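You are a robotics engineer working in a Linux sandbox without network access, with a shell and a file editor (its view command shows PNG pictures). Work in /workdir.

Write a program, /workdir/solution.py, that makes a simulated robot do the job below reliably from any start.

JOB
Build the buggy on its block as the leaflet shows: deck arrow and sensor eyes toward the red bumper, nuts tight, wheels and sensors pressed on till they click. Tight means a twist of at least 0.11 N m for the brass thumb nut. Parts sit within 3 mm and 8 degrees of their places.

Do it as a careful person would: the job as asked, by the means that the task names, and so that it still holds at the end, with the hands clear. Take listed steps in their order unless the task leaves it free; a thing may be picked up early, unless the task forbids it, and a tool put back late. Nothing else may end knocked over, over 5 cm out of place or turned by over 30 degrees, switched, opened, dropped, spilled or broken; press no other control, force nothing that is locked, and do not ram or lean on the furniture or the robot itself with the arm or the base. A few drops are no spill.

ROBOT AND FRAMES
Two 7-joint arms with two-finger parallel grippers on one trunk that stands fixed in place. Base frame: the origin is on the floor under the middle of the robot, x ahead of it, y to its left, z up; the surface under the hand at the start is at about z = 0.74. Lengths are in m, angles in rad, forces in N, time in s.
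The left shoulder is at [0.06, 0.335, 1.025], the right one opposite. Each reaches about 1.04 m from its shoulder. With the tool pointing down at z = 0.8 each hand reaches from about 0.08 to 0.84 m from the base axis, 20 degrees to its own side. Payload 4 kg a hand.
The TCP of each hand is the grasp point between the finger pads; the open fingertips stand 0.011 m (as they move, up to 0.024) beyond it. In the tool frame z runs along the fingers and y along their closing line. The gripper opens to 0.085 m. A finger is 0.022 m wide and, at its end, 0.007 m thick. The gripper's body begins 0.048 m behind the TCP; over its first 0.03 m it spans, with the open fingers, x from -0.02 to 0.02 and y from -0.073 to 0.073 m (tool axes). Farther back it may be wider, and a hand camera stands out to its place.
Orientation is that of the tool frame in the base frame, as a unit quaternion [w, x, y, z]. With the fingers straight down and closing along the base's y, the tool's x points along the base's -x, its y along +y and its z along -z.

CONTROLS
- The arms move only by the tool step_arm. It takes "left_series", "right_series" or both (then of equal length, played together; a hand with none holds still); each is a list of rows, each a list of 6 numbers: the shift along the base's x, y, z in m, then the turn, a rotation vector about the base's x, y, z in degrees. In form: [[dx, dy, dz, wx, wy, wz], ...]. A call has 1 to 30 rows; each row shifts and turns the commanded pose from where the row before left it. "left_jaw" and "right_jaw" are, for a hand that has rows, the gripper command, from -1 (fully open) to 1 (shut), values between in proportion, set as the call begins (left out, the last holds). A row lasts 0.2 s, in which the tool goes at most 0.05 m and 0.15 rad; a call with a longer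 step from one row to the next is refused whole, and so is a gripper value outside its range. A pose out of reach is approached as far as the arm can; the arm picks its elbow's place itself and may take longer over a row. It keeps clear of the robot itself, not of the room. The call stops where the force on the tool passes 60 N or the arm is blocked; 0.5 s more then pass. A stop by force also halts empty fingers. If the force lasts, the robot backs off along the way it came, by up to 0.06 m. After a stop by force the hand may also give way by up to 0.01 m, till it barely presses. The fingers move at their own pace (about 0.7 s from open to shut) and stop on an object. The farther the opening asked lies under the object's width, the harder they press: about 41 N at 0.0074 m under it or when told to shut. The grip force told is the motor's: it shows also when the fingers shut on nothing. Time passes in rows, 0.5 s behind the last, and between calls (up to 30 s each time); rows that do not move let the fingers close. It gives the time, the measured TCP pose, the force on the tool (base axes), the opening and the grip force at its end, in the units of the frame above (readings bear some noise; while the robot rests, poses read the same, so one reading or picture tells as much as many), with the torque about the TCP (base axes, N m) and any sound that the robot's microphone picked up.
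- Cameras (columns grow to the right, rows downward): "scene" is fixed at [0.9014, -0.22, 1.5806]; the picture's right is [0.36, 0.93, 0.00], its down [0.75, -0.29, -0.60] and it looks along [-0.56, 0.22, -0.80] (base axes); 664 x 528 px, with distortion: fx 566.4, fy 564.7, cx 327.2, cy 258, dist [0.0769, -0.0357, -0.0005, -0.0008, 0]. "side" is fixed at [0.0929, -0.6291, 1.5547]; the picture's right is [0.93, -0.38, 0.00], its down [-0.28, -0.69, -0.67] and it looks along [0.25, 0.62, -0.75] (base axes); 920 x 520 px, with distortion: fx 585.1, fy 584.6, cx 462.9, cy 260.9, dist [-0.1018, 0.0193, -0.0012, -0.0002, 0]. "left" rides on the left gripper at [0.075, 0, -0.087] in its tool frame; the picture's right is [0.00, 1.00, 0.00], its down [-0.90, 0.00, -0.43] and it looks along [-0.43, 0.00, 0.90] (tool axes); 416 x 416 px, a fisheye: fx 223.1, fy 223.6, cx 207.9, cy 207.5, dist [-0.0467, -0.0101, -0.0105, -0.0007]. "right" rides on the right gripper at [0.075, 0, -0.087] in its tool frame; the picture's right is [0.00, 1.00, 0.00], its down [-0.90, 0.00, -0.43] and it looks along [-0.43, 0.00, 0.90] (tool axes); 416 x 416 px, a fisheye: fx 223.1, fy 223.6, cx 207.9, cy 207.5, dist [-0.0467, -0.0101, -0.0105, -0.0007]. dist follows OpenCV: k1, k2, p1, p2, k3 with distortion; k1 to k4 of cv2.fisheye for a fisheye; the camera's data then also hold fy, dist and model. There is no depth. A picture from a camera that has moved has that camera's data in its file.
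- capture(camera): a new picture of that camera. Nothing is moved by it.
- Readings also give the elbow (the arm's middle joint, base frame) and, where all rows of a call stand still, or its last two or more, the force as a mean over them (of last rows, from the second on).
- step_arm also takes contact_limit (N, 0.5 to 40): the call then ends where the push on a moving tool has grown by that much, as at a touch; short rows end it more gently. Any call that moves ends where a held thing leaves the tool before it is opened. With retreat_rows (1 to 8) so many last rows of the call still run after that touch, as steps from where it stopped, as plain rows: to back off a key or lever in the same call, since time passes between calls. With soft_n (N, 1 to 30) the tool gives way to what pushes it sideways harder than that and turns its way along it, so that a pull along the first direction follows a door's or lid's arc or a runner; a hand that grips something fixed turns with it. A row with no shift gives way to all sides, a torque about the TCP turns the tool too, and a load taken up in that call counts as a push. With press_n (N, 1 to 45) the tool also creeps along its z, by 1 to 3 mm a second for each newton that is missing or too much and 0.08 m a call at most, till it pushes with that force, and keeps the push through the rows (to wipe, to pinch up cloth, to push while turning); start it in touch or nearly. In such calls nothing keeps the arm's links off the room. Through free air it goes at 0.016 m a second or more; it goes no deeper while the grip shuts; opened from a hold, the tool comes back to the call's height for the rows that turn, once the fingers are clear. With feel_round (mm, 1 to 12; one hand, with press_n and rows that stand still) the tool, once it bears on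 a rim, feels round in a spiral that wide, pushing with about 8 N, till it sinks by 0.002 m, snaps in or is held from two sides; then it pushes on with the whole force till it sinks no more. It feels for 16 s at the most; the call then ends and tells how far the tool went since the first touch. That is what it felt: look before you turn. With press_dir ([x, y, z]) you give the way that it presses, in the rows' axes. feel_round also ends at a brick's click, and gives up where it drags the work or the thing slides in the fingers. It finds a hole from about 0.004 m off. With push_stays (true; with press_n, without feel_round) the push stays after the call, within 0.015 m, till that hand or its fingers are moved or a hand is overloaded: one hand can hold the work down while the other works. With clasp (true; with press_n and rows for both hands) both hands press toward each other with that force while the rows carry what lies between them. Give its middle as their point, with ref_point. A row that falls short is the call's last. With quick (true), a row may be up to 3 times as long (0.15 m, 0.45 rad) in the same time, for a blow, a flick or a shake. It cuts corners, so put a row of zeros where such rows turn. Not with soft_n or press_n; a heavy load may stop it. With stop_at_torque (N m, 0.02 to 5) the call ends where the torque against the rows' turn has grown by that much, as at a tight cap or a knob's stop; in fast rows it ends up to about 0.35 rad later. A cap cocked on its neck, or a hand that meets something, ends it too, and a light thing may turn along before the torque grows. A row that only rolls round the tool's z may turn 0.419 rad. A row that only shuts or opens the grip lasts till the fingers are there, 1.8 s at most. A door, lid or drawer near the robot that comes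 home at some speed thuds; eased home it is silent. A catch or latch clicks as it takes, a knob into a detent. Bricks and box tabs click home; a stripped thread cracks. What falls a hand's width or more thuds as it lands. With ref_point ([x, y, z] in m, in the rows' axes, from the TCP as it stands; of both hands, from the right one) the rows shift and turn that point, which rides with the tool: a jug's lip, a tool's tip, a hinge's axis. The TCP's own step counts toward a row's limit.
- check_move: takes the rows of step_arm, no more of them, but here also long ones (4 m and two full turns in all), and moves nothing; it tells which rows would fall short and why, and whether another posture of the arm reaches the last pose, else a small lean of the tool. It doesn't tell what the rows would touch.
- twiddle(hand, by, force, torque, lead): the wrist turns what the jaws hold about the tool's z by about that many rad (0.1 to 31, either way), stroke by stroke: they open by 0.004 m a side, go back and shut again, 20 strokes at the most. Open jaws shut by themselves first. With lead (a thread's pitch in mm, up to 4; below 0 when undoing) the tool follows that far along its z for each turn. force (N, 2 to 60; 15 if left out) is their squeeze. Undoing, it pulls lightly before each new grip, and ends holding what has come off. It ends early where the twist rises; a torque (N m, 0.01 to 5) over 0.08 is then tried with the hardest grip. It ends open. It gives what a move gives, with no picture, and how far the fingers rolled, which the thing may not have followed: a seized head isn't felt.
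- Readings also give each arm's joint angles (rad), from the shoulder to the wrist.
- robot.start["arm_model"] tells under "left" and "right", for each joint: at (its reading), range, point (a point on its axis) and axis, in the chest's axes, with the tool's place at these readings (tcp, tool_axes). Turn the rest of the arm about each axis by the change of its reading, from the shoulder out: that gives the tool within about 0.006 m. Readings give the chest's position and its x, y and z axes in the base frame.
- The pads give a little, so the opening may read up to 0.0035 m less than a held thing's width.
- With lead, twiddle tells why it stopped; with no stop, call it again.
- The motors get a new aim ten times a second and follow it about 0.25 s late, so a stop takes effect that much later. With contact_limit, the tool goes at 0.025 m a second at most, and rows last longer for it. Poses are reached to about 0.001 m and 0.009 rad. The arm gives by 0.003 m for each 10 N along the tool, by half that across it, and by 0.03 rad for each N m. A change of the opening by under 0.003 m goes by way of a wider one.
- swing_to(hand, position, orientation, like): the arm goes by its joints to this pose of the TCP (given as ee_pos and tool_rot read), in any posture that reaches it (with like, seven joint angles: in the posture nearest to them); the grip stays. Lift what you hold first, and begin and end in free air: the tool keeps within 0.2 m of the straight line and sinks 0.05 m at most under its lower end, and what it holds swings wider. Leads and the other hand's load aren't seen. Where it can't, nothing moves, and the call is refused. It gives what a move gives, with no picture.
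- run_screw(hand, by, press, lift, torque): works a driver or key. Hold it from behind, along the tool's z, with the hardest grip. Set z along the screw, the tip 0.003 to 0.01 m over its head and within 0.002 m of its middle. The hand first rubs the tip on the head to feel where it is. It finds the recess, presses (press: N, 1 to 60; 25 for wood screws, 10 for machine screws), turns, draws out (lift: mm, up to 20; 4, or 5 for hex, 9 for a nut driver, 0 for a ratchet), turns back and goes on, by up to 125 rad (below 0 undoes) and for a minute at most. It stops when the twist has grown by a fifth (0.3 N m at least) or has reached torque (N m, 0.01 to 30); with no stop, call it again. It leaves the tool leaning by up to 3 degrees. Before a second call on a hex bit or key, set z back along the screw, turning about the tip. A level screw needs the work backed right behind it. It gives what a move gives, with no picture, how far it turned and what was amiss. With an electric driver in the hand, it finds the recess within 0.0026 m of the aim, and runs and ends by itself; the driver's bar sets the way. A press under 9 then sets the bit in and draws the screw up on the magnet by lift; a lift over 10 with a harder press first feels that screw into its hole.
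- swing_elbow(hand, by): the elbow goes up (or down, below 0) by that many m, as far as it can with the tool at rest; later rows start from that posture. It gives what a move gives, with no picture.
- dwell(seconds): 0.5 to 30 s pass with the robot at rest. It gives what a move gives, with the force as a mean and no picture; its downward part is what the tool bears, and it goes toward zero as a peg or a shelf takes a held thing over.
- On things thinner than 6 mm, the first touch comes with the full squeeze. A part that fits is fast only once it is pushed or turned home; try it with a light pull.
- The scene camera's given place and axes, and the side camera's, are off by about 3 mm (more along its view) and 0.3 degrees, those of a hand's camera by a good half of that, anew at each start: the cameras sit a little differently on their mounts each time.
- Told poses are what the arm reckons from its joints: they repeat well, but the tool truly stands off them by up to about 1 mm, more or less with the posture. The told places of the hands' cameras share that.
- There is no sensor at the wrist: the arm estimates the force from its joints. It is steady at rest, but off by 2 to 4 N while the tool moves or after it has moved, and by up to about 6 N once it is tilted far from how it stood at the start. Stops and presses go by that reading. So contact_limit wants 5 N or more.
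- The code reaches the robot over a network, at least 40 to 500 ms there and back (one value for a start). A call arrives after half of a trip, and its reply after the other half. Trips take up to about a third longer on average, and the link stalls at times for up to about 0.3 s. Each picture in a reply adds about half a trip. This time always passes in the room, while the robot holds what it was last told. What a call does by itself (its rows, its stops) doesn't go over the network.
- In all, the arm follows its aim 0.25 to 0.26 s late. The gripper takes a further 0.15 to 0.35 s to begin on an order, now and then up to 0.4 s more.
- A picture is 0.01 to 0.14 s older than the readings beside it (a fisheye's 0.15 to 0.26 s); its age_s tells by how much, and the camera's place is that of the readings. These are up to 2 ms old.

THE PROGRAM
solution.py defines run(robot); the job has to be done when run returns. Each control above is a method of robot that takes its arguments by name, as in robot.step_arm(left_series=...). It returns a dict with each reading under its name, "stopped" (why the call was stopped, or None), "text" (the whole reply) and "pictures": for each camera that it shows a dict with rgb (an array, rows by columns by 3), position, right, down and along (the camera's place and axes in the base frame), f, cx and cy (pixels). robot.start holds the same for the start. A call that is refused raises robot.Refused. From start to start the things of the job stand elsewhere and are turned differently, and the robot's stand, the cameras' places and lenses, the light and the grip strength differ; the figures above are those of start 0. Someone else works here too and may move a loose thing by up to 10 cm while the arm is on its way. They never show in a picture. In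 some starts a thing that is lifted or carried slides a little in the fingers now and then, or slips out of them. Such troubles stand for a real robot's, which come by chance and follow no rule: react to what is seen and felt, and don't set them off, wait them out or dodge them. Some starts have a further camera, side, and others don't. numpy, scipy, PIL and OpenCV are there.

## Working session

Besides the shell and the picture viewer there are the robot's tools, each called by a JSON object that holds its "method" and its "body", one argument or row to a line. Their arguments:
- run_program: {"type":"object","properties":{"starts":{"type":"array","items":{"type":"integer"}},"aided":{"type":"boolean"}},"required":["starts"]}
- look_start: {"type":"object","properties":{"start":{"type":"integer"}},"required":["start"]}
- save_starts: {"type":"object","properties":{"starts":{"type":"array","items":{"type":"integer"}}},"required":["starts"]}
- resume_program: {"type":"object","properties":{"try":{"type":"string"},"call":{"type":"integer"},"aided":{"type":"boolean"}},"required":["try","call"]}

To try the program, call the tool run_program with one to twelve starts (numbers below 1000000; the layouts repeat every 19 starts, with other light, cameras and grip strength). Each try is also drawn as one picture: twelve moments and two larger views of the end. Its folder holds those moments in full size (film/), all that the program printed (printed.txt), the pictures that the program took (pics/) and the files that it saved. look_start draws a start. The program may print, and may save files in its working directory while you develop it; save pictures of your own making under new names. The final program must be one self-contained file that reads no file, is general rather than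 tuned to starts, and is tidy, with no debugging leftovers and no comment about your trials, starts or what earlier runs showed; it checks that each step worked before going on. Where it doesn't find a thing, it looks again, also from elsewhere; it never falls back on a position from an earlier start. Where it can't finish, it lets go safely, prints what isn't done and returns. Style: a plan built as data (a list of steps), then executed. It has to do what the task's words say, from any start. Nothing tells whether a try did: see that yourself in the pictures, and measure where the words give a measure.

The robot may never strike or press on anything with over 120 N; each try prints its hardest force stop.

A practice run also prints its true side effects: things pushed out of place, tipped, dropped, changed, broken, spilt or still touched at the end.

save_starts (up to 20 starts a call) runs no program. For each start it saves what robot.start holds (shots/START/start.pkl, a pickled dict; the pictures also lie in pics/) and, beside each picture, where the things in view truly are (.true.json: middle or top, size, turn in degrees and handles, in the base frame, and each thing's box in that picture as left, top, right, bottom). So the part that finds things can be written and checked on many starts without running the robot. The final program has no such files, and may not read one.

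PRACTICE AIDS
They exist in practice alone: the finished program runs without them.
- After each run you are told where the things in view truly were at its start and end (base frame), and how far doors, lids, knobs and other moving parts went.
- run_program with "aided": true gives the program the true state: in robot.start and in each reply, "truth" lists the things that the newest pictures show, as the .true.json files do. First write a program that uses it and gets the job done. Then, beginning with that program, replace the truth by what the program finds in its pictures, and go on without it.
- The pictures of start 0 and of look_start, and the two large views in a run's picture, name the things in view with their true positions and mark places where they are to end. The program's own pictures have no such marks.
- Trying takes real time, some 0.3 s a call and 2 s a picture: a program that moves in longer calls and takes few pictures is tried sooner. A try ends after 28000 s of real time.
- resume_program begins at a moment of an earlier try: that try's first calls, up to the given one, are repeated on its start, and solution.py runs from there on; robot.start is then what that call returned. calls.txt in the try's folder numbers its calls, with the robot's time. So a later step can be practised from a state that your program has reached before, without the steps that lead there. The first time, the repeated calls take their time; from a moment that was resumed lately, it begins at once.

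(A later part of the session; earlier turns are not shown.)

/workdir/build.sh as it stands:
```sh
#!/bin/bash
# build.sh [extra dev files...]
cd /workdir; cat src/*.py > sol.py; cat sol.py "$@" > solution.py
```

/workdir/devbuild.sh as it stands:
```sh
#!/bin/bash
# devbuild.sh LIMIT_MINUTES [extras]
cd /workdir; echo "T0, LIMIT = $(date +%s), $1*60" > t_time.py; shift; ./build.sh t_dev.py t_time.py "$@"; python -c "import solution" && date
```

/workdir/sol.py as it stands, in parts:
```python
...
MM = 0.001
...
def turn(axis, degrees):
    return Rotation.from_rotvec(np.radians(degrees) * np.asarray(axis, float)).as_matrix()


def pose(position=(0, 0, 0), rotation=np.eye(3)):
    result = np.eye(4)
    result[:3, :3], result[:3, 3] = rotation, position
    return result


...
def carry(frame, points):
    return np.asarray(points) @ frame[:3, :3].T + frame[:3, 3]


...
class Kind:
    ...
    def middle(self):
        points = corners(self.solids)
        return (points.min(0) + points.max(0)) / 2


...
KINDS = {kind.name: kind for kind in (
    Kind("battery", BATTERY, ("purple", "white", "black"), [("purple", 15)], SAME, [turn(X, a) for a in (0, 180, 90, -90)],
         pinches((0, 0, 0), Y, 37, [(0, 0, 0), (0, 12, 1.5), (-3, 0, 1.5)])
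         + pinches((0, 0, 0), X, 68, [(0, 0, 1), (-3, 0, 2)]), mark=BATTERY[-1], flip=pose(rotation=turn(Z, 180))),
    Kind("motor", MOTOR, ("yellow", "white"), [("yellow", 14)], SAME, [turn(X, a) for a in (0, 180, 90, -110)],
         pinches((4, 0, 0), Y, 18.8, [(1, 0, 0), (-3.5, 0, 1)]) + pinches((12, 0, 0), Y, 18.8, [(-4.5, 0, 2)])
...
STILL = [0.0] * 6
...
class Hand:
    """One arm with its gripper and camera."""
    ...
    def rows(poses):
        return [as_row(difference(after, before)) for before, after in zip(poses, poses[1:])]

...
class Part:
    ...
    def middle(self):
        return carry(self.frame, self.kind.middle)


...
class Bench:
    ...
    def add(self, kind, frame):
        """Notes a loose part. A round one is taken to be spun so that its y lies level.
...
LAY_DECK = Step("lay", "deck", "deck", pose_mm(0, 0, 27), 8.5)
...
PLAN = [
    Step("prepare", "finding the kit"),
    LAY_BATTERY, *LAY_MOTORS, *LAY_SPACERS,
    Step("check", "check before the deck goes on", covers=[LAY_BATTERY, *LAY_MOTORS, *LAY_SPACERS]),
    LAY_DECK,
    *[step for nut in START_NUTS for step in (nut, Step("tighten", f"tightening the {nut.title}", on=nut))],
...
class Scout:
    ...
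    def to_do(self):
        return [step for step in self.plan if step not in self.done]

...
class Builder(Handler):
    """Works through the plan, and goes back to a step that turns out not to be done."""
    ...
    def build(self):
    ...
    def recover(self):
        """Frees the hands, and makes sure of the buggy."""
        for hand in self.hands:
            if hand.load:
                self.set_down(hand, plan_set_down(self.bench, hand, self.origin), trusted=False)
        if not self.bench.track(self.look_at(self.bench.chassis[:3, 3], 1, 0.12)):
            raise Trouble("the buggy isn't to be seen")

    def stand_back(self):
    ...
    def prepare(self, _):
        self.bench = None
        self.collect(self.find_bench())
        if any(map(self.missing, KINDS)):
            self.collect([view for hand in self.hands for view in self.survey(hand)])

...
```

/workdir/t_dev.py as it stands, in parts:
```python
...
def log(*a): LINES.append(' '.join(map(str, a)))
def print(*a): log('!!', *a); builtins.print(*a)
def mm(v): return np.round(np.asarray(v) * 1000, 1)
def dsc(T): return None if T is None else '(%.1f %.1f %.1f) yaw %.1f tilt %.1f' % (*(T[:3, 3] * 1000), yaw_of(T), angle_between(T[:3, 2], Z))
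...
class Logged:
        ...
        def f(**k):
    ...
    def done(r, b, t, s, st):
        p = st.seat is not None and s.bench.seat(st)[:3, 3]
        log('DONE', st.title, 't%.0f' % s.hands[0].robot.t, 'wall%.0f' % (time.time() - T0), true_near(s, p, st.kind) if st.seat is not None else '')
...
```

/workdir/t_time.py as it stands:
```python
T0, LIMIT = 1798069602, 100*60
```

```bash
cd /workdir && cat src/40_bench.py src/45_steps.py
```

```text
# ---------------------------------------------------------------- what lies where

TABLE_HEIGHT = 0.74
# How far a fit may move a part from its guess: in mm along x, y and z, and in degrees about them.
LYING, LEANING, FREE = (3, 3, 0.05, 0.05, 0.05, 8), (3, 3, 0.5, 2, 2, 8), (4, 4, 4, 12, 12, 12)
# The ratings from which a part is worth a closer look, counts as seen from afar and from close by, and is where expected.
LIKELY, PLAIN, FOUND, THERE = 0.17, 0.62, 0.38, 0.27
SEARCH_MARGIN = 0.2           # how far beyond the mat parts are sought
ALIKE = [NEUTRAL, ("bright", "white", "steel"), ("blue", "navy"), ("yellow", "brass", "wood"), ("red", "pink")]


@dataclass(eq=False)
class Part:
    kind: Kind
    frame: np.ndarray

    @property
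    def solids(self):
        return placed(self.kind.solids, self.frame)

    @property
    def middle(self):
        return carry(self.frame, self.kind.middle)


def nearest_views(views, point, count):
    """The views that show a point best: from near, and not at the rim of the picture."""
    def poorness(view):
        return np.linalg.norm(point - view.eye) * (1 + ramp(angle_between(point - view.eye, view.frame[:3, 2]), 38, 52))

    return sorted((view for view in views if view.shows(point[None])[0]), key=poorness)[:count]


def evidence(views, colours, points, known=()):
    """How much each point of a grid has these colours, over the views in which nothing known accounts for that."""
    flat = points.reshape(-1, 3)
    alike = set(colours).union(*(group for group in ALIKE if set(group) & set(colours)))
    misleading = [solid.grown(3 * MM) for solid in known if solid.colour in alike]
    total, weights = np.zeros(len(flat)), np.full(len(flat), 1 / 0.45 ** 3)
    for view in views:
        ranges = np.linalg.norm(flat - view.eye, axis=1)
        seen = np.flatnonzero(ranges < 2 * (view.eye[2] - flat[:, 2]))
        seen = seen[view.behind(known).shows(flat[seen])]
        seen = seen[first_hit(misleading, view.eye, unit(flat[seen] - view.eye))[1] < 0]
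        total[seen] += sample(view.likeness(colours), view.project(points)).ravel()[seen] / ranges[seen] ** 3
        weights[seen] += 1 / ranges[seen] ** 3
    return (total / weights).reshape(points.shape[:2]).astype(np.float32)


def best_of(pairs):
    return max(pairs, key=lambda pair: pair[1])


def slide_part(kind, views, *search):
    return best_of(slide(views, solids, colours, *search) for solids, colours in kind.looks)


def refit(kind, frame, views, spread, reach):
    """Fits a part near a frame, and rates the fit by its edges and its colours from 0 to about 1."""
    def rated(solids, colours):
        result = fit(views, solids, colours, frame, spread, reach)
        suits = cover(views, solids, colours, result.frame) if result.support else 0
        return result.frame, np.sqrt(max(suits, 0) * result.support / 0.7)

    return best_of(rated(*look) for look in kind.looks)


def sureness(kind, frame, views):
    """How much more the views speak for a part's mark being where this frame has it than where its flipped twin does."""
    return sum(marking(view, kind.solids, kind.mark, frame) - marking(view, kind.solids, kind.mark, frame @ kind.flip) for view in views)


def right_way_round(kind, frame, rating, views):
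    if frame is None or not kind.mark or sureness(kind, frame, views) > -2:
        return frame, rating
    return frame @ kind.flip, max(rating, refit(kind, frame @ kind.flip, views, LEANING, 2)[1])


def sagging(kind, frame, view):
    """How far a held part has slid down from this frame, as far as a view makes that plain."""
    options = [refit(kind, shifted(frame, -drop * MM * Z), [view], (0.5, 0.5, 2, 1, 1, 1), 3) for drop in range(0, 25, 4)]
    found, rating = best_of(options)
    drop, sight = frame[2, 3] - found[2, 3], unit(view.eye - carry(frame, kind.middle))
    plain = drop * np.hypot(*sight[:2]) > 1.8 * MM and rating > 0.3 and (drop < 6 * MM or rating > 1.5 * options[0][1])
    return drop if plain and drop > 3 * MM else 0


def find_chassis(views):
    """The frame of the chassis, with x toward its red bumper; None if the views don't show it."""
    points = level_grid((0.15, -0.6), (0.85, 0.6), 5 * MM, TABLE_HEIGHT + 35 * MM)
    blue = cv2.GaussianBlur(evidence(views, ("blue",), points), (0, 0), 7)
    point = points[np.unravel_index(blue.argmax(), blue.shape)]
    views, plate = nearest_views(views, point, 2), CHASSIS[:1]
    rough, _ = best_of(slide(views, plate, "blue", pose(point, turn(Z, yaw)), 42, 6) for yaw in range(0, 180, 5))
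    rough = slide(views, plate, "blue", rough, 6, 2)[0]
    ends = [fit(views, CHASSIS, "blue", rough @ pose(rotation=turn(Z, yaw)), (5, 5, 0.05, 0.05, 0.05, 3), 2).frame
            for yaw in (0, 180)]
    best = max(ends, key=lambda frame: cover(views, CHASSIS[1:2], ("red",), frame))
    return best if cover(views, CHASSIS, ("blue",), best) > 0.55 and cover(views, CHASSIS[1:2], ("red",), best) > 0.05 else None


class Bench:
    """The mat, the leaflet, the buggy so far and the loose parts."""

    def __init__(self, chassis):
        self.chassis = chassis
        self.mat = chassis @ inverse(BLOCK)
        self.leaflet = []
        self.mounted = {}       # for each step its part, with its frame in that of the chassis
        self.loose = []
        self.last_laid = pose()

    @property
    def table_height(self):
        return self.mat[2, 3] - 8 * MM

    def floors(self):
        return placed(MAT, self.mat) + [Solid(pose((0.5, 0, self.table_height - 0.05)), np.array([1, 1, 0.05]), False)]

    def mat_rim(self):
        points = carry(self.mat, MAT[0].edges(Z, 3 * MM)[0])
        return points[points[:, 2] > self.mat[2, 3] - 0.1 * MM] - MM * Z

    def buggy(self, without=None):
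        """Its solids in the frame of the chassis."""
        return CHASSIS + [solid for part in self.mounted.values() if part is not without for solid in part.solids]

    def solids(self, *without):
        loose = [solid for part in self.loose if part not in without for solid in part.solids]
        return placed(HOLDERS, self.mat) + self.leaflet + placed(self.buggy(*without[:1]), self.chassis) + loose

    def seat(self, step):
        """Where a step's part belongs, given how the part that carries it sits."""
        if step.on is None:
            return self.chassis @ step.seat
        return self.chassis @ self.mounted[step.on].frame @ inverse(step.on.seat) @ step.seat

    def way(self, step):
        return self.chassis[:3, :3] @ step.way

    def ground(self, points):
        """The height of the mat, the table, the deck's rails or the buggy under each point."""
        plates = [solid for solid in self.buggy() if not solid.is_round]
        eye, flat = np.array([0.5, 0, 100.0]), points.reshape(-1, 3)
        rays = unit(flat - eye)
        depth = first_hit(placed(plates, self.chassis) + placed(RAILS, self.mat) + self.floors(), eye, rays)[0]
        return (eye[2] + depth * rays[:, 2]).reshape(points.shape[:-1])

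    def lying(self, kind, point, rotation):
        """The frame of a part that lies flat, turned like this, on what is under it at the point."""
        frame = pose(point - rotation @ kind.middle, rotation)
        skin = carry(frame, kind.skin)
        skin = skin[skin[:, 2] < skin[:, 2].min() + 15 * MM]
        return shifted(frame, Z * (self.ground(point + 0.6 * (skin - point)) - skin[:, 2]).max())

    def brinks(self, kind, point):
        """The directions of the mat's edges over which a part at the point may have tipped onto the table."""
        local = carry(inverse(self.mat), point)
        return [np.cross(Z, self.mat[:3, axis] * np.sign(local[axis])) for axis in (0, 1)
                if -0.3 * kind.size < abs(local[axis]) - MAT[0].half[axis] < kind.size + 3 * MM]

    def bridging(self, kind, point, rotation, edge):
        """The frame of a part that has tipped over an edge as far as it goes."""
        options = []
        for tilt in range(6, 37, 3):
            frame = pose(point - turn(edge, tilt) @ rotation @ kind.middle, turn(edge, tilt) @ rotation)
            skin = carry(frame, kind.skin)
            options.append(shifted(frame, Z * (self.ground(skin) - skin[:, 2]).max()))
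        return min(options, key=lambda frame: carry(frame, kind.middle)[2])

    def sightings(self, kind, views, known):
        """Spots with the colour of a kind and about its size, the likeliest first."""
        step, reach = max(2 * MM, kind.size / 12), np.abs(self.mat[:3, :3]) @ MAT[0].half + SEARCH_MARGIN
        eyes = np.array([view.eye for view in views])
        points = level_grid(np.maximum(eyes.min(0) - 0.25, self.mat[:3, 3] - reach),
                            np.minimum(eyes.max(0) + 0.25, self.mat[:3, 3] + reach), step, self.table_height)
        points[..., 2] = self.ground(points)
        table = evidence(views, ("wood", "green", "blue", "orange"), points)
        on_table, spots = ramp(cv2.GaussianBlur(table, (0, 0), 1.5 * kind.size / step), 0.15, 0.3), []
        for colour, height in kind.clues:
            found = evidence(views, (colour,), points + height * MM * Z, known)
            inner, outer = (cv2.GaussianBlur(found, (0, 0), share * kind.size / step) for share in (0.4, 1.0))
            merit = (inner - outer) * on_table
            peaks = (merit == cv2.dilate(merit, np.ones((7, 7)))) & (merit > 0.05)
            spots += zip(merit[peaks], points[peaks] + min(0.4 * kind.size, 25 * MM) * Z)
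        spots = [point for _, point in sorted(spots, key=lambda spot: -spot[0])]
        return [point for i, point in enumerate(spots) if all(np.linalg.norm(point - better) > 0.6 * kind.size for better in spots[:i])]

    def identify(self, kind, point, views):
        """The frame in which a part best explains what the views show near a point, and its rating."""
        best, step = (None, 0.0), max(1.5, kind.size / MM / 10)
        for rank, rest in enumerate(kind.rests):
            on_end = kind.is_round and abs(rest[2, 2]) > 0.999
            yaws = [0] if on_end else range(0, 360 if len(kind.turns) in (1, len(ROUND)) else 180, 15)
            guesses = [self.lying(kind, point, self.mat[:3, :3] @ turn(Z, yaw) @ rest) for yaw in yaws]
            slid = [slide_part(kind, views, guess, 6 * step, step) for guess in guesses]
            for guess, _ in sorted(slid, key=lambda pair: -pair[1])[:2]:
                middle, rotation = carry(guess, kind.middle), guess[:3, :3]
                poses = [(self.lying(kind, middle, rotation), LYING, 0)]
                poses += [(self.bridging(kind, middle, rotation, edge), LEANING, 0.04) for edge in self.brinks(kind, middle)]
                for frame, spread, doubt in poses:
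                    frame = slide_part(kind, views, frame, 3 * step, step)[0]
                    frame, rating = refit(kind, frame, views, spread, 4)
                    best = best_of([best, (frame, rating - doubt - 0.08 * (rank >= kind.usual))])
            if best[1] > 0.7 and rank + 1 >= kind.usual:
                break
        return right_way_round(kind, *best, views)

    def scrutinise(self, kind, point, views):
        """Like identify, but for close views from several sides, which also tell of a part that lies askew."""
        frame, rating = self.identify(kind, point, views)
        if frame is None:
            return frame, rating
        best, middle = (frame, rating + 0.06), carry(frame, kind.middle)
        for tilt, axis in [(0, X)] + [(tilt, axis) for tilt in (25, -25, 45, -45) for axis in frame[:3, :3].T if abs(axis[2]) < 0.8]:
            if tilt and best[1] > 0.75:
                break
            start = pose(middle, turn(axis, tilt)) @ shifted(frame, -middle)
            for plane in ((X, Y), (X, Z), (Y, Z)):
                start = slide_part(kind, views, start, 8, 2, plane)[0]
            best = best_of([best, refit(kind, start, views, FREE, 8)])
        if best[1] < PLAIN:
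            frame, rating = self.tumbled(kind, point, views)
            best = best_of([best, (frame, rating - 0.15)])
        return right_way_round(kind, *best, views)

    def tumbled(self, kind, point, views):
        """The frame and the rating of a part that lies any way up, on anything, where the views agree on its colour."""
        reach, step, spots = kind.size + 15 * MM, max(1.5, kind.size / MM / 8), []
        for height in np.arange(self.table_height + 5 * MM, self.chassis[2, 3] + 0.07, step * MM):
            points = level_grid(point - reach, point + reach, step * MM, height)
            found = evidence(views, tuple(colour for colour, _ in kind.clues), points, self.solids())
            found = cv2.GaussianBlur(found, (0, 0), 0.3 * kind.size / MM / step, borderType=cv2.BORDER_CONSTANT)
            spots.append((points.reshape(-1, 3)[found.argmax()], found.max()))
        middle = best_of(spots)[0]
        tips = [turn(Z, yaw) @ turn(Y, tilt) for tilt in range(15, 180, 30)
                for yaw in np.arange(0, 359, 360 / round(12 * np.sin(np.radians(tilt))))]
        rotations = [tip @ spin for tip in tips for spin in (SAME if kind.is_round else ROUND[::2])]
        slid = [slide_part(kind, views, pose(middle - rotation @ kind.middle, rotation), 3 * step, step, (X, Y, Z))
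                for rotation in rotations]
        starts = [start for start, _ in sorted(slid, key=lambda pair: -pair[1])[:10]]
        starts += [start @ kind.flip for start in starts if kind.mark]
        return refit(kind, best_of(refit(kind, start, views, FREE, 8) for start in starts)[0], views, FREE, 4)

    def add(self, kind, frame):
        """Notes a loose part. A round one is taken to be spun so that its y lies level.

        If its ends look alike, it is taken to point as it did when it was laid down there, or else upward.
        """
        if kind.is_round:
            hint = self.last_laid[:3, 2] if distance(self.last_laid, frame) < 0.04 else Z
            axis = frame[:3, 2] * (1 if kind.mark or frame[:3, 2] @ hint >= 0 else -1)
            level = unit(np.cross(Z, axis) if abs(axis[2]) < 0.99 else np.cross(axis, self.mat[:3, 0]))
            frame = pose(frame[:3, 3], np.stack([np.cross(level, axis), level, axis], 1))
        self.loose.append(Part(kind, frame))

    def is_taken(self, point):
        """Whether a known loose part is there."""
        return any(solid.gap(point[None])[0] < 2 * MM for part in self.loose for solid in part.solids)

    def candidates(self, kind, views, count):
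        """Frames with their ratings, the best first, in which the views may show so many more parts of a kind."""
        known, found = self.solids(), []
        hidden = [view.behind(known) for view in views]
        for point in self.sightings(kind, views, known)[:count + 8]:
            close = nearest_views(hidden, point + 3 * MM * Z, 3)
            if close and all(np.linalg.norm(point - carry(frame, kind.middle)) > kind.size for frame, rating in found if rating > 0.4):
                found.append(self.identify(kind, point, close))
            if sum(rating > PLAIN for _, rating in found) >= count:
                break
        return sorted((pair for pair in found if pair[1] > LIKELY), key=lambda pair: -pair[1])

    def track(self, views):
        """Updates where the buggy stands, and tells whether the views agree with that."""
        loose = [solid for part in self.loose for solid in part.solids]
        views, buggy, colours = [view.behind(loose) for view in views], self.buggy(), ("blue", "orange")
        result = fit(views, buggy, colours, self.chassis, (2, 2, 0.05, 0.05, 0.05, 1.5), 4)
        if result.count < 100:
            return True
        if result.support < 0.3:
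            start, _ = best_of(slide(views, buggy, colours, self.chassis @ pose(rotation=turn(Z, yaw)), 30, 3) for yaw in range(-12, 13, 2))
            result = max(result, fit(views, buggy, colours, start, (3, 3, 0.05, 0.05, 0.05, 2), 8), key=lambda option: option.support)
        DEBUG("track", result.support, result.count)
        if result.support > 0.2:
            self.chassis = pose((*result.frame[:2, 3], self.chassis[2, 3]), turn(Z, yaw_of(result.frame)))
        return result.support > 0.2

    def in_place(self, step, views):
        """The frame of a step's part on the chassis if the views show it in its seat, or else None."""
        kind, seat, others = KINDS[step.kind], self.seat(step), self.solids(self.mounted.get(step))
        views = [view.behind(others) for view in views]
        frame, rating = refit(kind, seat, views, (1.5, 1.5, 0.7, 1, 1, 1.5), 4)
        frame = kind.alike(frame, seat)
        DEBUG("in place? " + step.title, difference(frame, seat), rating)
        if rating > THERE and within(frame, seat, *((3, 8) if step.action != "lay" else (2.2, 1.5 if step.kind == "deck" else 5))):
            return inverse(self.chassis) @ frame
        return None

    def free_spots(self, part):
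        """Level spots with room for a part and the fingers: the nearest, and the roomiest on each side of the buggy."""
        size = part.kind.size
        points = level_grid((0.32, -0.5), (0.6, 0.42), 0.015, self.mat[2, 3] + 4 * MM).reshape(-1, 3)
        room = np.min([solid.gap(points) for solid in self.solids(part)], axis=0) - size
        on_mat, on_buggy = carry(inverse(self.mat), points), carry(inverse(self.chassis), points)
        past_rim = (np.abs(on_mat) - MAT[0].half)[:, :2].max(1)
        level = (np.abs(past_rim) > size + 4 * MM) & (past_rim < size + 0.05) & (on_mat[:, 1] > size - MAT[0].half[1])
        usable = level & (room > 20 * MM) & (np.abs(on_buggy[:, :2]) > np.array([0.12, 0.11]) + size).any(1)
        way = np.linalg.norm(points - part.middle, axis=1)
        cramp = np.linalg.norm(points[:, :2] - [0.45, -0.05], axis=1) / 6 - np.minimum(room, 0.08)
        choices = [(usable, way), (usable & (on_buggy[:, 0] > 0), cramp), (usable & (on_buggy[:, 0] < 0), cramp)]
        return points[sorted({np.where(some, cost, np.inf).argmin() for some, cost in choices if some.any()})]

    def find_leaflet(self, views):
        """Looks for the leaflet beyond the mat; its pictures of parts would mislead, and the hands must miss it."""
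        start = self.mat[:3, 3] + [0.26, 0, -8 * MM]
        rough, _ = best_of(slide(views, LEAFLET, "white", pose(start, turn(Z, yaw)), 300, 20) for yaw in range(-24, 25, 8))
        close, merit = best_of(slide(views, LEAFLET, "white", rough @ pose(rotation=turn(Z, yaw)), 30, 6) for yaw in (-3, 0, 3))
        if merit > 0.4:
            frame = fit(views, LEAFLET, "white", close, (10, 10, 0.5, 0.1, 0.1, 3), 8).frame
            self.leaflet = placed(LEAFLET + LEAFLET_STAND, frame)
        return merit


def DEBUG(*a):
    pass


# ---------------------------------------------------------------- the plan

@dataclass(eq=False)
class Step:
    action: str                 # the method of the builder that does it
    title: str
    kind: str = None
    seat: np.ndarray = None     # where the part belongs, in the frame of the chassis
    depth: float = 0            # how many mm it goes from first meeting its seat till it is home
    way: tuple = (0, 0, -1)     # the way that it goes there
    on: "Step" = None           # the step that brought the part which it sits on, or works on
    covers: list = field(default_factory=list)


CORNERS = [(a, b, f"{end} {side}") for a, end in zip(SIDES, ("front", "rear")) for b, side in zip(SIDES, ("left", "right"))]

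LAY_BATTERY = Step("lay", "battery", "battery", pose_mm(0, 0, 9.5), 6)
LAY_MOTORS = [Step("lay", f"{name} motor", "motor", pose_mm(40.45 * a, 40.5 * b, 11, np.diag([a, b, a * b])), 6)
              for a, b, name in CORNERS]
LAY_SPACERS = [Step("lay", f"{name} spacer", "spacer", pose_mm(86 * a, 36 * b, 11.5), 31.5) for a, b, name in CORNERS]
LAY_DECK = Step("lay", "deck", "deck", pose_mm(0, 0, 27), 8.5)
START_NUTS = [Step("screw_on", f"{name} nut", "nut", pose_mm(86 * a, 36 * b, 32), 4.5) for a, b, name in CORNERS]
CLICK_WHEELS = [Step("click", f"{name} wheel", "wheel", pose_mm(61.55 * a, 68.5 * b, 11, turn(X, 90 * b)), 9.5, (0, -b, 0), motor)
                for (a, b, name), motor in zip(CORNERS, LAY_MOTORS)]
CLICK_SONAR = Step("click", "sonar", "sonar", pose_mm(78.3, 0, 34.8), 6.5, on=LAY_DECK)
CLICK_SCANNER = Step("click", "scanner", "scanner", pose_mm(-18, 0, 51.5), 9, on=LAY_DECK)

PLAN = [
    Step("prepare", "finding the kit"),
    LAY_BATTERY, *LAY_MOTORS, *LAY_SPACERS,
    Step("check", "check before the deck goes on", covers=[LAY_BATTERY, *LAY_MOTORS, *LAY_SPACERS]),
    LAY_DECK,
    *[step for nut in START_NUTS for step in (nut, Step("tighten", f"tightening the {nut.title}", on=nut))],
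    Step("centre", "setting the buggy straight for its wheels"),
    *CLICK_WHEELS,
    Step("centre", "setting the buggy straight for its sensors"),
    CLICK_SONAR, CLICK_SCANNER,
    Step("centre", "setting the buggy straight on its block"),
    Step("check", "last check", covers=[*START_NUTS, *CLICK_WHEELS, CLICK_SONAR, CLICK_SCANNER]),
]
SEARCH_ORDER = ("deck", "motor", "battery", "wheel", "scanner", "sonar", "nut", "spacer")
```

```bash
cd /workdir && cat src/00_geometry.py src/10_models.py
```

```text
"""Builds the robot buggy on its block, in the order of its leaflet.

Every part is a small model of boxes and cylinders. The hand cameras find a part by its colour, then fit the
model's edges to the picture. The same models serve to plan grips that touch nothing else.
Lengths are in metres; the models are written in millimetres. Poses are 4 x 4 matrices.
"""
import re
from collections import Counter
from contextlib import contextmanager, nullcontext
from copy import copy
from dataclasses import dataclass, field
from functools import cached_property, lru_cache, partial
from itertools import product

import cv2
import numpy as np
from scipy.optimize import least_squares
from scipy.spatial import ConvexHull
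from scipy.spatial.transform import Rotation

MM = 0.001
X, Y, Z = np.eye(3)


# ---------------------------------------------------------------- geometry

def ramp(value, low, high):
    return np.clip((value - low) / (high - low), 0, 1)


def wrapped(degrees):
    return (degrees + 180) % 360 - 180


def turn(axis, degrees):
    return Rotation.from_rotvec(np.radians(degrees) * np.asarray(axis, float)).as_matrix()


def pose(position=(0, 0, 0), rotation=np.eye(3)):
    result = np.eye(4)
    result[:3, :3], result[:3, 3] = rotation, position
    return result


def pose_mm(x, y, z, rotation=np.eye(3)):
    return pose(np.array([x, y, z]) * MM, rotation)


def inverse(frame):
    return pose(-frame[:3, :3].T @ frame[:3, 3], frame[:3, :3].T)


def carry(frame, points):
    return np.asarray(points) @ frame[:3, :3].T + frame[:3, 3]


def shifted(frame, by):
    return pose(frame[:3, 3] + by, frame[:3, :3])


def backed(tool, by):
    """The tool drawn back along its fingers."""
    return shifted(tool, -by * tool[:3, 2])


def unit(vectors):
    return vectors / (np.linalg.norm(vectors, axis=-1, keepdims=True) + 1e-12)


def rotvec(rotation):
    return Rotation.from_matrix(rotation).as_rotvec()


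def swing(start, end):
    """The least rotation that takes one direction to another."""
    axis = np.cross(start, end)
    if np.linalg.norm(axis) < 1e-9:
        axis = np.cross(start, X if abs(start[0]) < 0.9 else Y)
    return turn(unit(axis), angle_between(start, end))


def angle_between(a, b):
    return np.degrees(np.arctan2(np.linalg.norm(np.cross(a, b)), np.dot(a, b)))


def nudged(frame, step):
    """The frame shifted by step[:3] and turned about its own origin by step[3:], in the outer axes."""
    return pose(frame[:3, 3] + step[:3], Rotation.from_rotvec(step[3:]).as_matrix() @ frame[:3, :3])


def difference(frame, reference):
    """The step that nudges the reference onto the frame."""
    return np.r_[frame[:3, 3] - reference[:3, 3], rotvec(frame[:3, :3] @ reference[:3, :3].T)]


def distance(a, b):
    return np.linalg.norm(a[:3, 3] - b[:3, 3])


def within(frame, reference, millimetres, degrees):
    off = difference(frame, reference)
    return np.linalg.norm(off[:3]) < millimetres * MM and np.degrees(np.linalg.norm(off[3:])) < degrees


def yaw_of(rotation):
    return np.degrees(np.arctan2(rotation[1, 0], rotation[0, 0]))


@lru_cache(maxsize=None)
def surface(half, is_round, spacing):
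    ticks = [np.linspace(-h, h, int(2 * h / spacing) + 2) for h in half]
    points = np.stack(np.meshgrid(*ticks, indexing="ij"), -1).reshape(-1, 3)
    points = points[(np.abs(points) > np.array(half) - 1e-9).any(1)]
    if is_round:
        points[:, :2] = unit(points[:, :2]) * np.abs(points[:, :2]).max(1, keepdims=True)
    return points


@dataclass(eq=False)
class Solid:
    """A box, or a cylinder along its own z. Vague solids hide and obstruct, but their edges aren't fitted."""
    frame: np.ndarray
    half: np.ndarray
    is_round: bool
    colour: str = ""
    vague: bool = False

    def moved(self, frame):
        return Solid(frame @ self.frame, self.half, self.is_round, self.colour, self.vague)

    def grown(self, margin):
        return Solid(self.frame, self.half + margin, self.is_round, self.colour, self.vague)

    def hit(self, eye, rays):
        """How far each ray from the eye goes till it meets the solid (inf for never), and which face it meets."""
        start = (eye - self.frame[:3, 3]) @ self.frame[:3, :3]
        rays = rays @ self.frame[:3, :3] + 1e-12
        a, b = (-self.half - start) / rays, (self.half - start) / rays
        near, far = np.minimum(a, b), np.maximum(a, b)
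        if self.is_round:
            square = (rays[:, :2] ** 2).sum(1)
            middle = -(rays[:, :2] @ start[:2]) / square
            reach = middle ** 2 - (start[:2] @ start[:2] - self.half[0] ** 2) / square
            root = np.sqrt(np.abs(reach)) * np.sign(reach)
            near[:, :2], far[:, :2] = (middle - root)[:, None], (middle + root)[:, None]
        entry = near.max(1)
        return np.where((entry < far.min(1)) & (entry > 0), entry, np.inf), near.argmax(1)

    def gap(self, points):
        """Each point's distance from the solid, below zero inside."""
        local = np.abs((points - self.frame[:3, 3]) @ self.frame[:3, :3])
        if self.is_round:
            over = np.stack([np.hypot(local[:, 0], local[:, 1]), local[:, 2]], 1) - self.half[1:]
        else:
            over = local - self.half
        return np.linalg.norm(np.maximum(over, 0), axis=1) + np.minimum(over.max(1), 0)

    def corners(self):
        if self.is_round:
            angles = np.linspace(0, 2 * np.pi, 24, endpoint=False)
            section = np.stack([np.cos(angles), np.sin(angles)], 1)
        else:
            section = np.array([[1, 1], [1, -1], [-1, -1], [-1, 1]])
        return carry(self.frame, np.array([(*s, end) for end in (-1, 1) for s in section]) * self.half)

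    def skin(self, spacing):
        """Points all over the surface."""
        return carry(self.frame, surface(tuple(self.half), self.is_round, spacing))

    def edges(self, eye, spacing):
        """Points on the edges, and on a cylinder's outline as the eye sees it, with their tangents."""
        points, tangents = [], []

        def line(middle, axis):
            length = self.half[axis] - min(3 * MM, 0.2 * self.half[axis])
            if length > 0.5 * MM:
                along = np.linspace(-length, length, int(2 * length / spacing) + 2)
                points.append(middle + along[:, None] * np.eye(3)[axis])
                tangents.append(np.tile(np.eye(3)[axis], (len(along), 1)))

        if self.is_round:
            radius = self.half[0]
            angles = np.linspace(0, 2 * np.pi, max(12, int(2 * np.pi * radius / spacing)), endpoint=False)
            ring = np.stack([np.cos(angles), np.sin(angles), 0 * angles], 1)
            for end in (-1, 1):
                points.append(ring * radius + end * self.half[2] * Z)
                tangents.append(np.cross(Z, ring))
            local = (eye - self.frame[:3, 3]) @ self.frame[:3, :3]
            off_axis = np.hypot(*local[:2])
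            if off_axis > radius:
                for side in (-1, 1):
                    at = np.arctan2(local[1], local[0]) + side * np.arccos(radius / off_axis)
                    line(radius * np.array([np.cos(at), np.sin(at), 0]), 2)
        else:
            for axis in range(3):
                for signs in ((1, 1), (1, -1), (-1, 1), (-1, -1)):
                    line(np.insert(signs, axis, 0) * self.half, axis)
        return carry(self.frame, np.vstack(points)), np.vstack(tangents) @ self.frame[:3, :3].T


def box(x, y, z, colour="", vague=False):
    """A box from its three ranges in millimetres."""
    ranges = np.array([x, y, z], float) * MM
    return Solid(pose(ranges.mean(1)), np.abs(ranges[:, 1] - ranges[:, 0]) / 2, False, colour, vague)


def rod(diameter, span, colour="", at=(0, 0, 0), axis=Z, vague=False):
    """A cylinder that covers a span along an axis through a point, in millimetres."""
    middle = (np.array(at) + np.mean(span) * axis) * MM
    half = np.array([diameter, diameter, abs(span[1] - span[0])]) * MM / 2
    return Solid(pose(middle, swing(Z, axis)), half, True, colour, vague)


def placed(solids, frame):
    return [solid.moved(frame) for solid in solids]


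def corners(solids):
    return np.vstack([solid.corners() for solid in solids])


def first_hit(solids, eye, rays):
    """For each ray the distance to the nearest solid, its index (-1 for none) and its face."""
    depth, index, face = np.full(len(rays), np.inf), np.full(len(rays), -1), np.zeros(len(rays), int)
    for i, solid in enumerate(solids):
        way, radius = solid.frame[:3, 3] - eye, np.linalg.norm(solid.half)
        aimed = np.flatnonzero((rays @ way) ** 2 > way @ way - radius ** 2)
        if len(aimed):
            entry, side = solid.hit(eye, rays[aimed])
            nearer = entry < depth[aimed]
            depth[aimed[nearer]], index[aimed[nearer]], face[aimed[nearer]] = entry[nearer], i, side[nearer]
    return depth, index, face


# ---------------------------------------------------------------- the kit, in its own frames

SIDES = (1, -1)
STUDS = [(86 * a, 36 * b) for a in SIDES for b in SIDES]

# Chassis and deck: x toward the red bumper, z up, the origin in the middle of the plate's top.
CHASSIS = [
    box((-95.4, 95.4), (-52.6, 52.6), (-4, 0), "blue"),
    box((95.4, 100.2), (-29.2, 29.2), (-4, 6), "red"),
    *[box((-38, 38), (19.1 * b, 22.1 * b), (0, 6.1), "black") for b in SIDES],
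    *[box((34.8 * a, 38 * a), (-22.1, 22.1), (0, 6.1), "black") for a in SIDES],
    *[box((-76.5, 76.5), (y * b, (y + 2.9) * b), (0, 6.1), "black") for y in (27.7, 50.45) for b in SIDES],
    *[box(x, (27.7 * b, 53.35 * b), (0, 6.1), "black")
      for x in ((-76.5, -73.6), (-7.3, 7.3), (73.6, 76.5)) for b in SIDES],
    *[rod(4, (0, 31.5), "steel", (x, y, 0), vague=True) for x, y in STUDS],
]
DECK = [
    box((-96, 96), (-50, 50), (-4, 0), "orange"),
    box((-30.9, -5.1), (-12.9, 12.9), (0, 26), "black"),
    box((12, 60), (-22, 22), (2.5, 4.1), "green"),
    box((76.5, 80.1), (-5.55, 5.55), (0, 7.8), "black"),
    rod(12.2, (26, 26.02), "bore", (-18, 0, 0)),
    *[rod(5.2, (0, 0.02), "bore", (x, y, 0)) for x, y in STUDS],
]
# Battery: its three boxes leave out the bevels; the label reads along x.
BATTERY = [
    box((-34, 34), (-15.3, 15.3), (-6.3, 6.3), "purple"),
    box((-30.8, 30.8), (-18.5, 18.5), (-6.3, 6.3), "purple"),
    box((-30.8, 30.8), (-15.3, 15.3), (-9.5, 9.5), "purple"),
    *[box((34 * a, 34.02 * a), (-15.3, 15.3), (-6.3, 6.3), "black") for a in SIDES],
    box((-20.2, 20.2), (-11.15, 11.15), (9.5, 9.52), "white"),
]
# Motor: x toward the gear end, the shaft along y.
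MOTOR = [
    box((-4, 31.7), (-9.35, 9.35), (-9.8, 9.8), "yellow"),
    box((-2.8, 30.5), (-9.35, 9.35), (-11, 11), "yellow"),
    box((-14.5, -4), (-9, 9), (-10, 10), "yellow", vague=True),
    box((-32.5, -14.5), (-7.5, 7.5), (-10, 10), "steel", vague=True),
    rod(5, (9.35, 23.3), "white", (21.1, 0, 0), Y),
]
SPACER = [rod(12, (-11.5, 11.5), "white"), rod(4.8, (-11.52, 11.52), "bore")]
LIT_SPACER = SPACER + [rod(12, (11.5 * end, 11.51 * end), "bright") for end in SIDES]
NUT = [rod(15.5, (-5, 5), "brass"), rod(5.8, (-5.02, 5.02), "bore")]
# Wheel: z out of the hub's socket.
WHEEL = [
    rod(59.7, (-9.7, 9.7), "black"), rod(45, (-9.72, 9.72), "steel"),
    rod(11.3, (9.7, 14), "steel"), rod(5.4, (14, 14.02), "bore"),
]
# Scanner and sonar: the origin where they come to rest on their sockets; the sonar's eyes look along x.
SCANNER = [
    rod(44, (0, 13), "black"), rod(42, (13, 28), "black"),
    rod(24.5, (28, 28.3), "red"), rod(11.5, (-9, 0), "black"),
]
SONAR = [
    box((-0.8, 0.8), (-22.4, 22.4), (2.5, 22.7), "navy"),
    *[rod(16, (0.8, 12), "steel", (0, 13 * b, 12.7), X) for b in SIDES],
    box((-1.25, 1.25), (-5, 5), (0, 2.5), "black", vague=True),
    box((-0.3, 0.3), (-4.2, 4.2), (-6.5, 0), "steel", vague=True),
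]

# The mat has its origin in the middle of its top; the leaflet, in the middle of its lower edge.
MAT = [box((-340, 340), (-170, 170), (-8, 0), "green")]
BLOCK = pose_mm(0, 40, 27)
RAILS = [box((x, x + 10), (-49, 39), (0, 14), "wood") for x in (171, 281)]
HOLDERS = [
    box((-92, 92), (-7, 87), (0, 23), "wood"),
    *RAILS,
    box((265, 286.5), (-122, -104), (0, 15.5), "pink"),
    box((280, 287), (-129, -96.5), (15, 20), "pink"),
    rod(27, (0, 13), "wood", (-181, -112, 0)),
    *[rod(5, (0, 9), "wood", (x, -112, 0)) for x in (-112.5, -67.5, -22.5, 22.5)],
    *[box((x + 18 * a, x + 26 * a), (105, 127), (0, 8), "wood") for x in (-281, -186, 184, 279) for a in SIDES],
    box((-329, -236), (-165, -148), (0, 0.1), "white"),
]
LEAFLET = placed([box((0, 297), (-210, 210), (-4, 0), "white")], pose_mm(0, 0, 6, turn(Y, -60)))
LEAFLET_STAND = [box((20, 190), (-210, 210), (0, 8), "white")]

DOWN = np.diag([-1.0, 1.0, -1.0])
FULL_OPENING = 0.085


def fingertip(opening):
    """How far beyond the TCP the fingers end; their linkage carries them forward as they shut."""
    return np.interp(opening, np.array([0, 21, 38, 50, 60, 70, 85]) * MM,
                     np.array([23.7, 23.7, 22.4, 20.6, 18.6, 16, 10.8]) * MM)


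def gripper(opening):
    """The hand in the tool frame; the two pads come first."""
    w, tip = opening / 2 / MM, fingertip(opening) / MM
    fingers = [((-11, 11), (w, w + 7.3), (tip - 38, tip)),
               ((-9, 9), (w + 7, w + 13.5), (tip - 42, tip - 5.5)),
               ((-19.5, 19.5), (w, w + 16), (tip - 56, tip - 38)),
               ((-14, 14), (w + 14, w + 31), (tip - 64, tip - 42)),
               ((-14, 14), (w + 10, 64 + w / 4), (-92, tip - 62))]
    return [box(x, (y[0] * side, y[1] * side), z) for x, y, z in fingers for side in SIDES] + [
        box((-20, 20), (-40, 40), (-80, -48)),
        rod(86, (-160, -72)),
        box((45, 98), (-18, 18), (-122, -82)),
        box((-48, 85), (-48, 48), (-330, -150))]


@lru_cache(maxsize=None)
def outline(opening):
    """The hand's outermost corners."""
    points = corners(gripper(opening))
    return points[ConvexHull(points).vertices]


@dataclass(eq=False)
class Grip:
    tool: np.ndarray    # the tool's pose in the part's frame
    width: float
    cost: float
    firm: bool          # whether it will do to put the part into its seat


def pinches(point, closing, width, reaches, tilts=range(0, 360, 15), firm=True):
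    """Grips at a point of a part from all round a closing line, in millimetres.

    Each reach tells how far the fingertips pass the point, how far off their middle it lies, and what that costs.
    """
    result = []
    down = -X if closing[2] else -Z
    for line in (closing, -closing):
        upright = np.stack([np.cross(line, down), line, down], 1)
        for tilt in tilts:
            axes = upright @ turn(Y, tilt)
            for depth, aside, cost in reaches:
                for side in {aside, -aside}:
                    tcp = np.array(point) * MM + axes @ [side * MM, 0, depth * MM - fingertip(width * MM)]
                    result.append(Grip(pose(tcp, axes), width * MM, cost, firm))
    return result


@dataclass(eq=False)
class Kind:
    name: str
    solids: list
    colours: tuple      # those that tell it from what lies around
    clues: list         # the colours by which it is sought, each with its height in mm over the ground
    turns: list         # the rotations that leave it the same
    rests: list         # the ways in which it can lie, the usual ones first
    grips: list
    usual: int = 1      # how many of the rests are usual
    topples: list = field(default_factory=list)     # ways to lay it down from which it falls into a rest
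    guises: list = field(default_factory=list)      # further models with their colours, to know it by in some lights
    mark: Solid = None  # a small solid, which alone tells the part from itself flipped
    flip: np.ndarray = None

    @property
    def is_round(self):
        return len(self.turns) > 2

    @property
    def looks(self):
        return [(self.solids, self.colours), *self.guises]

    def alike(self, frame, reference):
        """Of the frames that give the part the same place and looks, the one turned least from the reference."""
        if not self.is_round:
            return max((frame @ pose(rotation=spin) for spin in self.turns), key=lambda f: np.vdot(f[:3, :3], reference[:3, :3]))
        axis = max((frame[:3, :3] @ spin[:, 2] for spin in self.turns), key=lambda a: a @ reference[:3, 2])
        return pose(frame[:3, 3], swing(reference[:3, 2], axis) @ reference[:3, :3])

    def slant(self, rotation, other):
        """By how many degrees the part has to tip to get from one rotation to the other."""
        if self.is_round:
            return min(abs(angle_between(rotation[2], Z) - angle_between(other[2], spin[2])) for spin in self.turns[::len(ROUND)])
        return angle_between(rotation[2], other[2])

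    def lies_flat(self, frame):
        return min(self.slant(frame[:3, :3], rest) for rest in self.rests) < 4

    @cached_property
    def skin(self):
        return np.vstack([solid.skin(max(1.5 * MM, self.size / 15)) for solid in self.solids])

    @cached_property
    def size(self):
        return np.linalg.norm(corners(self.solids) - self.middle, axis=1).max()

    @cached_property
    def middle(self):
        points = corners(self.solids)
        return (points.min(0) + points.max(0)) / 2


SAME = [np.eye(3)]
ROUND = [turn(Z, angle) for angle in range(0, 360, 15)]
ROUND_AND_OVER = ROUND + [spin @ turn(Y, 180) for spin in ROUND]
NUT_REACHES = [(2.5, 0, 0), (1, 0, 1.5), (2.5, 5, 1.5), (2.5, 8, 3)]

KINDS = {kind.name: kind for kind in (
    Kind("battery", BATTERY, ("purple", "white", "black"), [("purple", 15)], SAME, [turn(X, a) for a in (0, 180, 90, -90)],
         pinches((0, 0, 0), Y, 37, [(0, 0, 0), (0, 12, 1.5), (-3, 0, 1.5)])
         + pinches((0, 0, 0), X, 68, [(0, 0, 1), (-3, 0, 2)]), mark=BATTERY[-1], flip=pose(rotation=turn(Z, 180))),
    Kind("motor", MOTOR, ("yellow", "white"), [("yellow", 14)], SAME, [turn(X, a) for a in (0, 180, 90, -110)],
         pinches((4, 0, 0), Y, 18.8, [(1, 0, 0), (-3.5, 0, 1)]) + pinches((12, 0, 0), Y, 18.8, [(-4.5, 0, 2)])
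         + pinches((-0.4, 0, 0), X, 64.2, [(1, 0, 3), (-2, 0, 3.5)]) + pinches((4, 0, 0), Z, 22, [(1, 0, 3), (-3, 0, 3.5)]), usual=2),
    Kind("spacer", SPACER, ("white",), [("bright", 22), ("bright", 8)], ROUND_AND_OVER, [np.eye(3), turn(Y, 90)],
         pinches((0, 0, 6), Y, 12, [(8, 0, 0), (8, 4, 0.3), (3.5, 0, 1), (3.5, 4, 1.2), (3.5, 7.5, 2)]),
         guises=[(LIT_SPACER, ("bright",))]),
    Kind("deck", DECK, ("orange",), [("orange", 15)], SAME, SAME,
         [grip for line in (X, Y) for grip in pinches((-18, 0, 12), line, 26, [(7, 0, 0)], tilts=(0, -15, 15))]),
    Kind("nut", NUT, ("brass",), [("brass", 6)], ROUND, [np.eye(3), turn(Y, 90), turn(Y, 180)],
         pinches((0, 0, 0), Y, 16, NUT_REACHES, [0]) + pinches((0, 0, 0), Y, 16, NUT_REACHES, range(15, 360, 15), firm=False),
         topples=[turn(Y, 30), turn(Y, 108)]),
    Kind("wheel", WHEEL, ("steel", "black"), [("steel", 18)], ROUND, [turn(Y, 90), np.eye(3), turn(Y, 180)],
         pinches((0, 0, 0), Y, 60, [(12, 0, 0), (12, 4, 0.5), (6, 0, 1), (6, 6, 2)])
         + pinches((24, 0, 0), Z, 22, [(6, 0, 2), (2, 0, 3)], (0, -15, 15, -30, 30), firm=False),
         mark=WHEEL[-1], flip=pose(rotation=turn(Y, 180))),
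    Kind("scanner", SCANNER, ("red", "black"), [("red", 31), ("black", 22)], ROUND, [np.eye(3), turn(Y, 90), turn(Y, 180), turn(Y, 30)],
         pinches((0, 0, 10), Y, 44, [(7, 0, 0), (7, 5, 1), (3, 0, 1.5)]), mark=SCANNER[2], flip=pose_mm(0, 0, 28, turn(X, 180))),
    Kind("sonar", SONAR, ("navy", "steel"), [("navy", 9)], SAME, [turn(Y, 90), turn(Y, -90)],
         pinches((2, 0, 13), Y, 45, [(7, 0, 0), (4, 0, 0.5), (4, 5, 0.5), (2, 6, 1.5)], tilts=np.arange(-120, 121, 7.5))
         + pinches((8, 0, 13), Y, 43.5, [(4, 0, 2), (3, 6, 2), (1.5, 6, 3)], tilts=np.arange(-120, 121, 7.5))
         + [grip for b in SIDES for grip in pinches((2, 13 * b, 12.6), Z, 20.2, [(4, 4, 3), (2, 4, 3.5)], firm=False)],
         usual=2, guises=[(SONAR, ("navy",))], mark=SONAR[3], flip=pose_mm(0, 0, 25.2, turn(X, 180))),
)}
```

```bash
cd /workdir && python - <<'E'
import pickle
for n in (57,58,61,71,62,69,64,70):
    s=pickle.load(open(f'shots/{n}/start.pkl','rb'))
    print(n, s['left_ee_pos'])
E
```

```text
57 [0.452, 0.0818, 1.0349]
58 [0.519, 0.352, 1.055]
61 [0.4015, 0.223, 1.1126]
71 [0.447, 0.1084, 1.112]
62 [0.4409, 0.1306, 1.0828]
69 [0.5408, -0.0537, 1.0856]
64 [0.5011, 0.2096, 1.0288]
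70 [0.4977, 0.2184, 1.0296]
```

```bash
cd /workdir && cp t_main.py old/t_main_020.py && cat > t_main.py <<'E'
MODES = {(0.452, 0.0818, 1.0349): ('flip', 0), (0.519, 0.352, 1.055): ('flip', 1), (0.4015, 0.223, 1.1126): ('flip', 3),
         (0.447, 0.1084, 1.112): ('at', (316, -93)), (0.4409, 0.1306, 1.0828): ('at', (362, -350)), (0.5408, -0.0537, 1.0856): ('side', None),
         (0.5011, 0.2096, 1.0288): ('drop', [2, 21, 23, 24, 26, 27]), (0.4977, 0.2184, 1.0296): ('drop', [1, 7, 22, 23, 24, 26, 27])}
def go(B):
    while B.to_do:
        B.build()
        if B.to_do:
            step = B.to_do[0]; print('SKIP', step.title); B.failures.clear()
            if step.action == 'prepare' or step is LAY_DECK: return False
            B.done |= {s for s in PLAN if step in (s, s.on)}
            for s in PLAN: s.covers = [c for c in s.covers if step not in (c, c.on)]
            try: B.recover()
            except Trouble as e: print(e)
    return True
def main(B):
    here = np.array(B.hands[0].robot.start['left_ee_pos'])
    mode, arg = MODES[min(MODES, key=lambda k: np.linalg.norm(k - here))]
    todo = set(arg) if mode == 'drop' else {14, 16, 18}
    rng = np.random.default_rng(int(here.sum() * 1e5))
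    print('mode', mode, arg)
    old = Hand.play
    def play(h, rows, opening=None, **o):
        names = [f.function for f in inspect.stack(0)[1:7]]
        i = PLAN.index(B.to_do[0]) if B.to_do else -1
        if h.load and i in todo and 'travel' in names and 'fetch' in names and 'pick' not in names and 'set_down' not in names and len(rows) > 3:
            todo.discard(i); k = int(rng.integers(1, len(rows) - 2)); load = h.load
            old(h, rows[:k]); log('!! INJECT drop', load.kind.name, k, len(rows), mm(carry(h.tool, load.middle)))
            h.load = None; old(h, [STILL], min(h.opening + 8 * MM, 0.085)); old(h, [STILL] * 2); h.load = load
            return old(h, [STILL], 0)
        return old(h, rows, opening, **o)
    Hand.play = play
    if mode == 'drop':
        def pretend(s, st):
            s.bench.mounted[st] = Part(KINDS['nut'], st.seat)
        Builder.screw_on, Builder.tighten = pretend, lambda s, st: None
        PLAN[-1].covers = PLAN[-1].covers[4:]
    else:
        B.plan = PLAN[:1] + PLAN[1:]
        B.prepare(PLAN[0]); B.done.add(PLAN[0])
        B.plan = PLAN[:12]
        if not go(B): return B.stand_back()
        nuts = [p for p in B.bench.loose if p.kind.name == 'nut']
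        log('!! nuts', [dsc(p.frame) for p in nuts])
        if mode == 'flip':
            target = sorted(nuts, key=lambda p: p.middle[1])[arg % len(nuts)]; target.frame = target.frame @ pose(rotation=turn(Y, 180))
        elif mode == 'at':
            target = min(nuts, key=lambda p: np.linalg.norm(p.middle[:2] / MM - arg))
        else:
            target = min(nuts, key=lambda p: abs(p.frame[2, 2]))
        hidden = copy(KINDS['nut']); hidden.name = 'xnut'; KINDS['xnut'] = hidden
        for p in nuts:
            if p is not target: p.kind = hidden
        B.plan = PLAN[:14]
        go(B)
        for p in B.bench.loose:
            if p.kind is hidden: p.kind = KINDS['nut']
        B.plan = PLAN
    go(B)
    B.stand_back()
TRIES = 6
E
./devbuild.sh 76 t_main.py && grep -n "self.plan" src/*.py | head
```

```text
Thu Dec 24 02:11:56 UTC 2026
src/60_builder.py:11:        self.plan, self.done = plan, set()
src/60_builder.py:18:        return [step for step in self.plan if step not in self.done]
src/60_builder.py:417:        self.done -= {other for other in self.plan if step in (other, other.on)}
```

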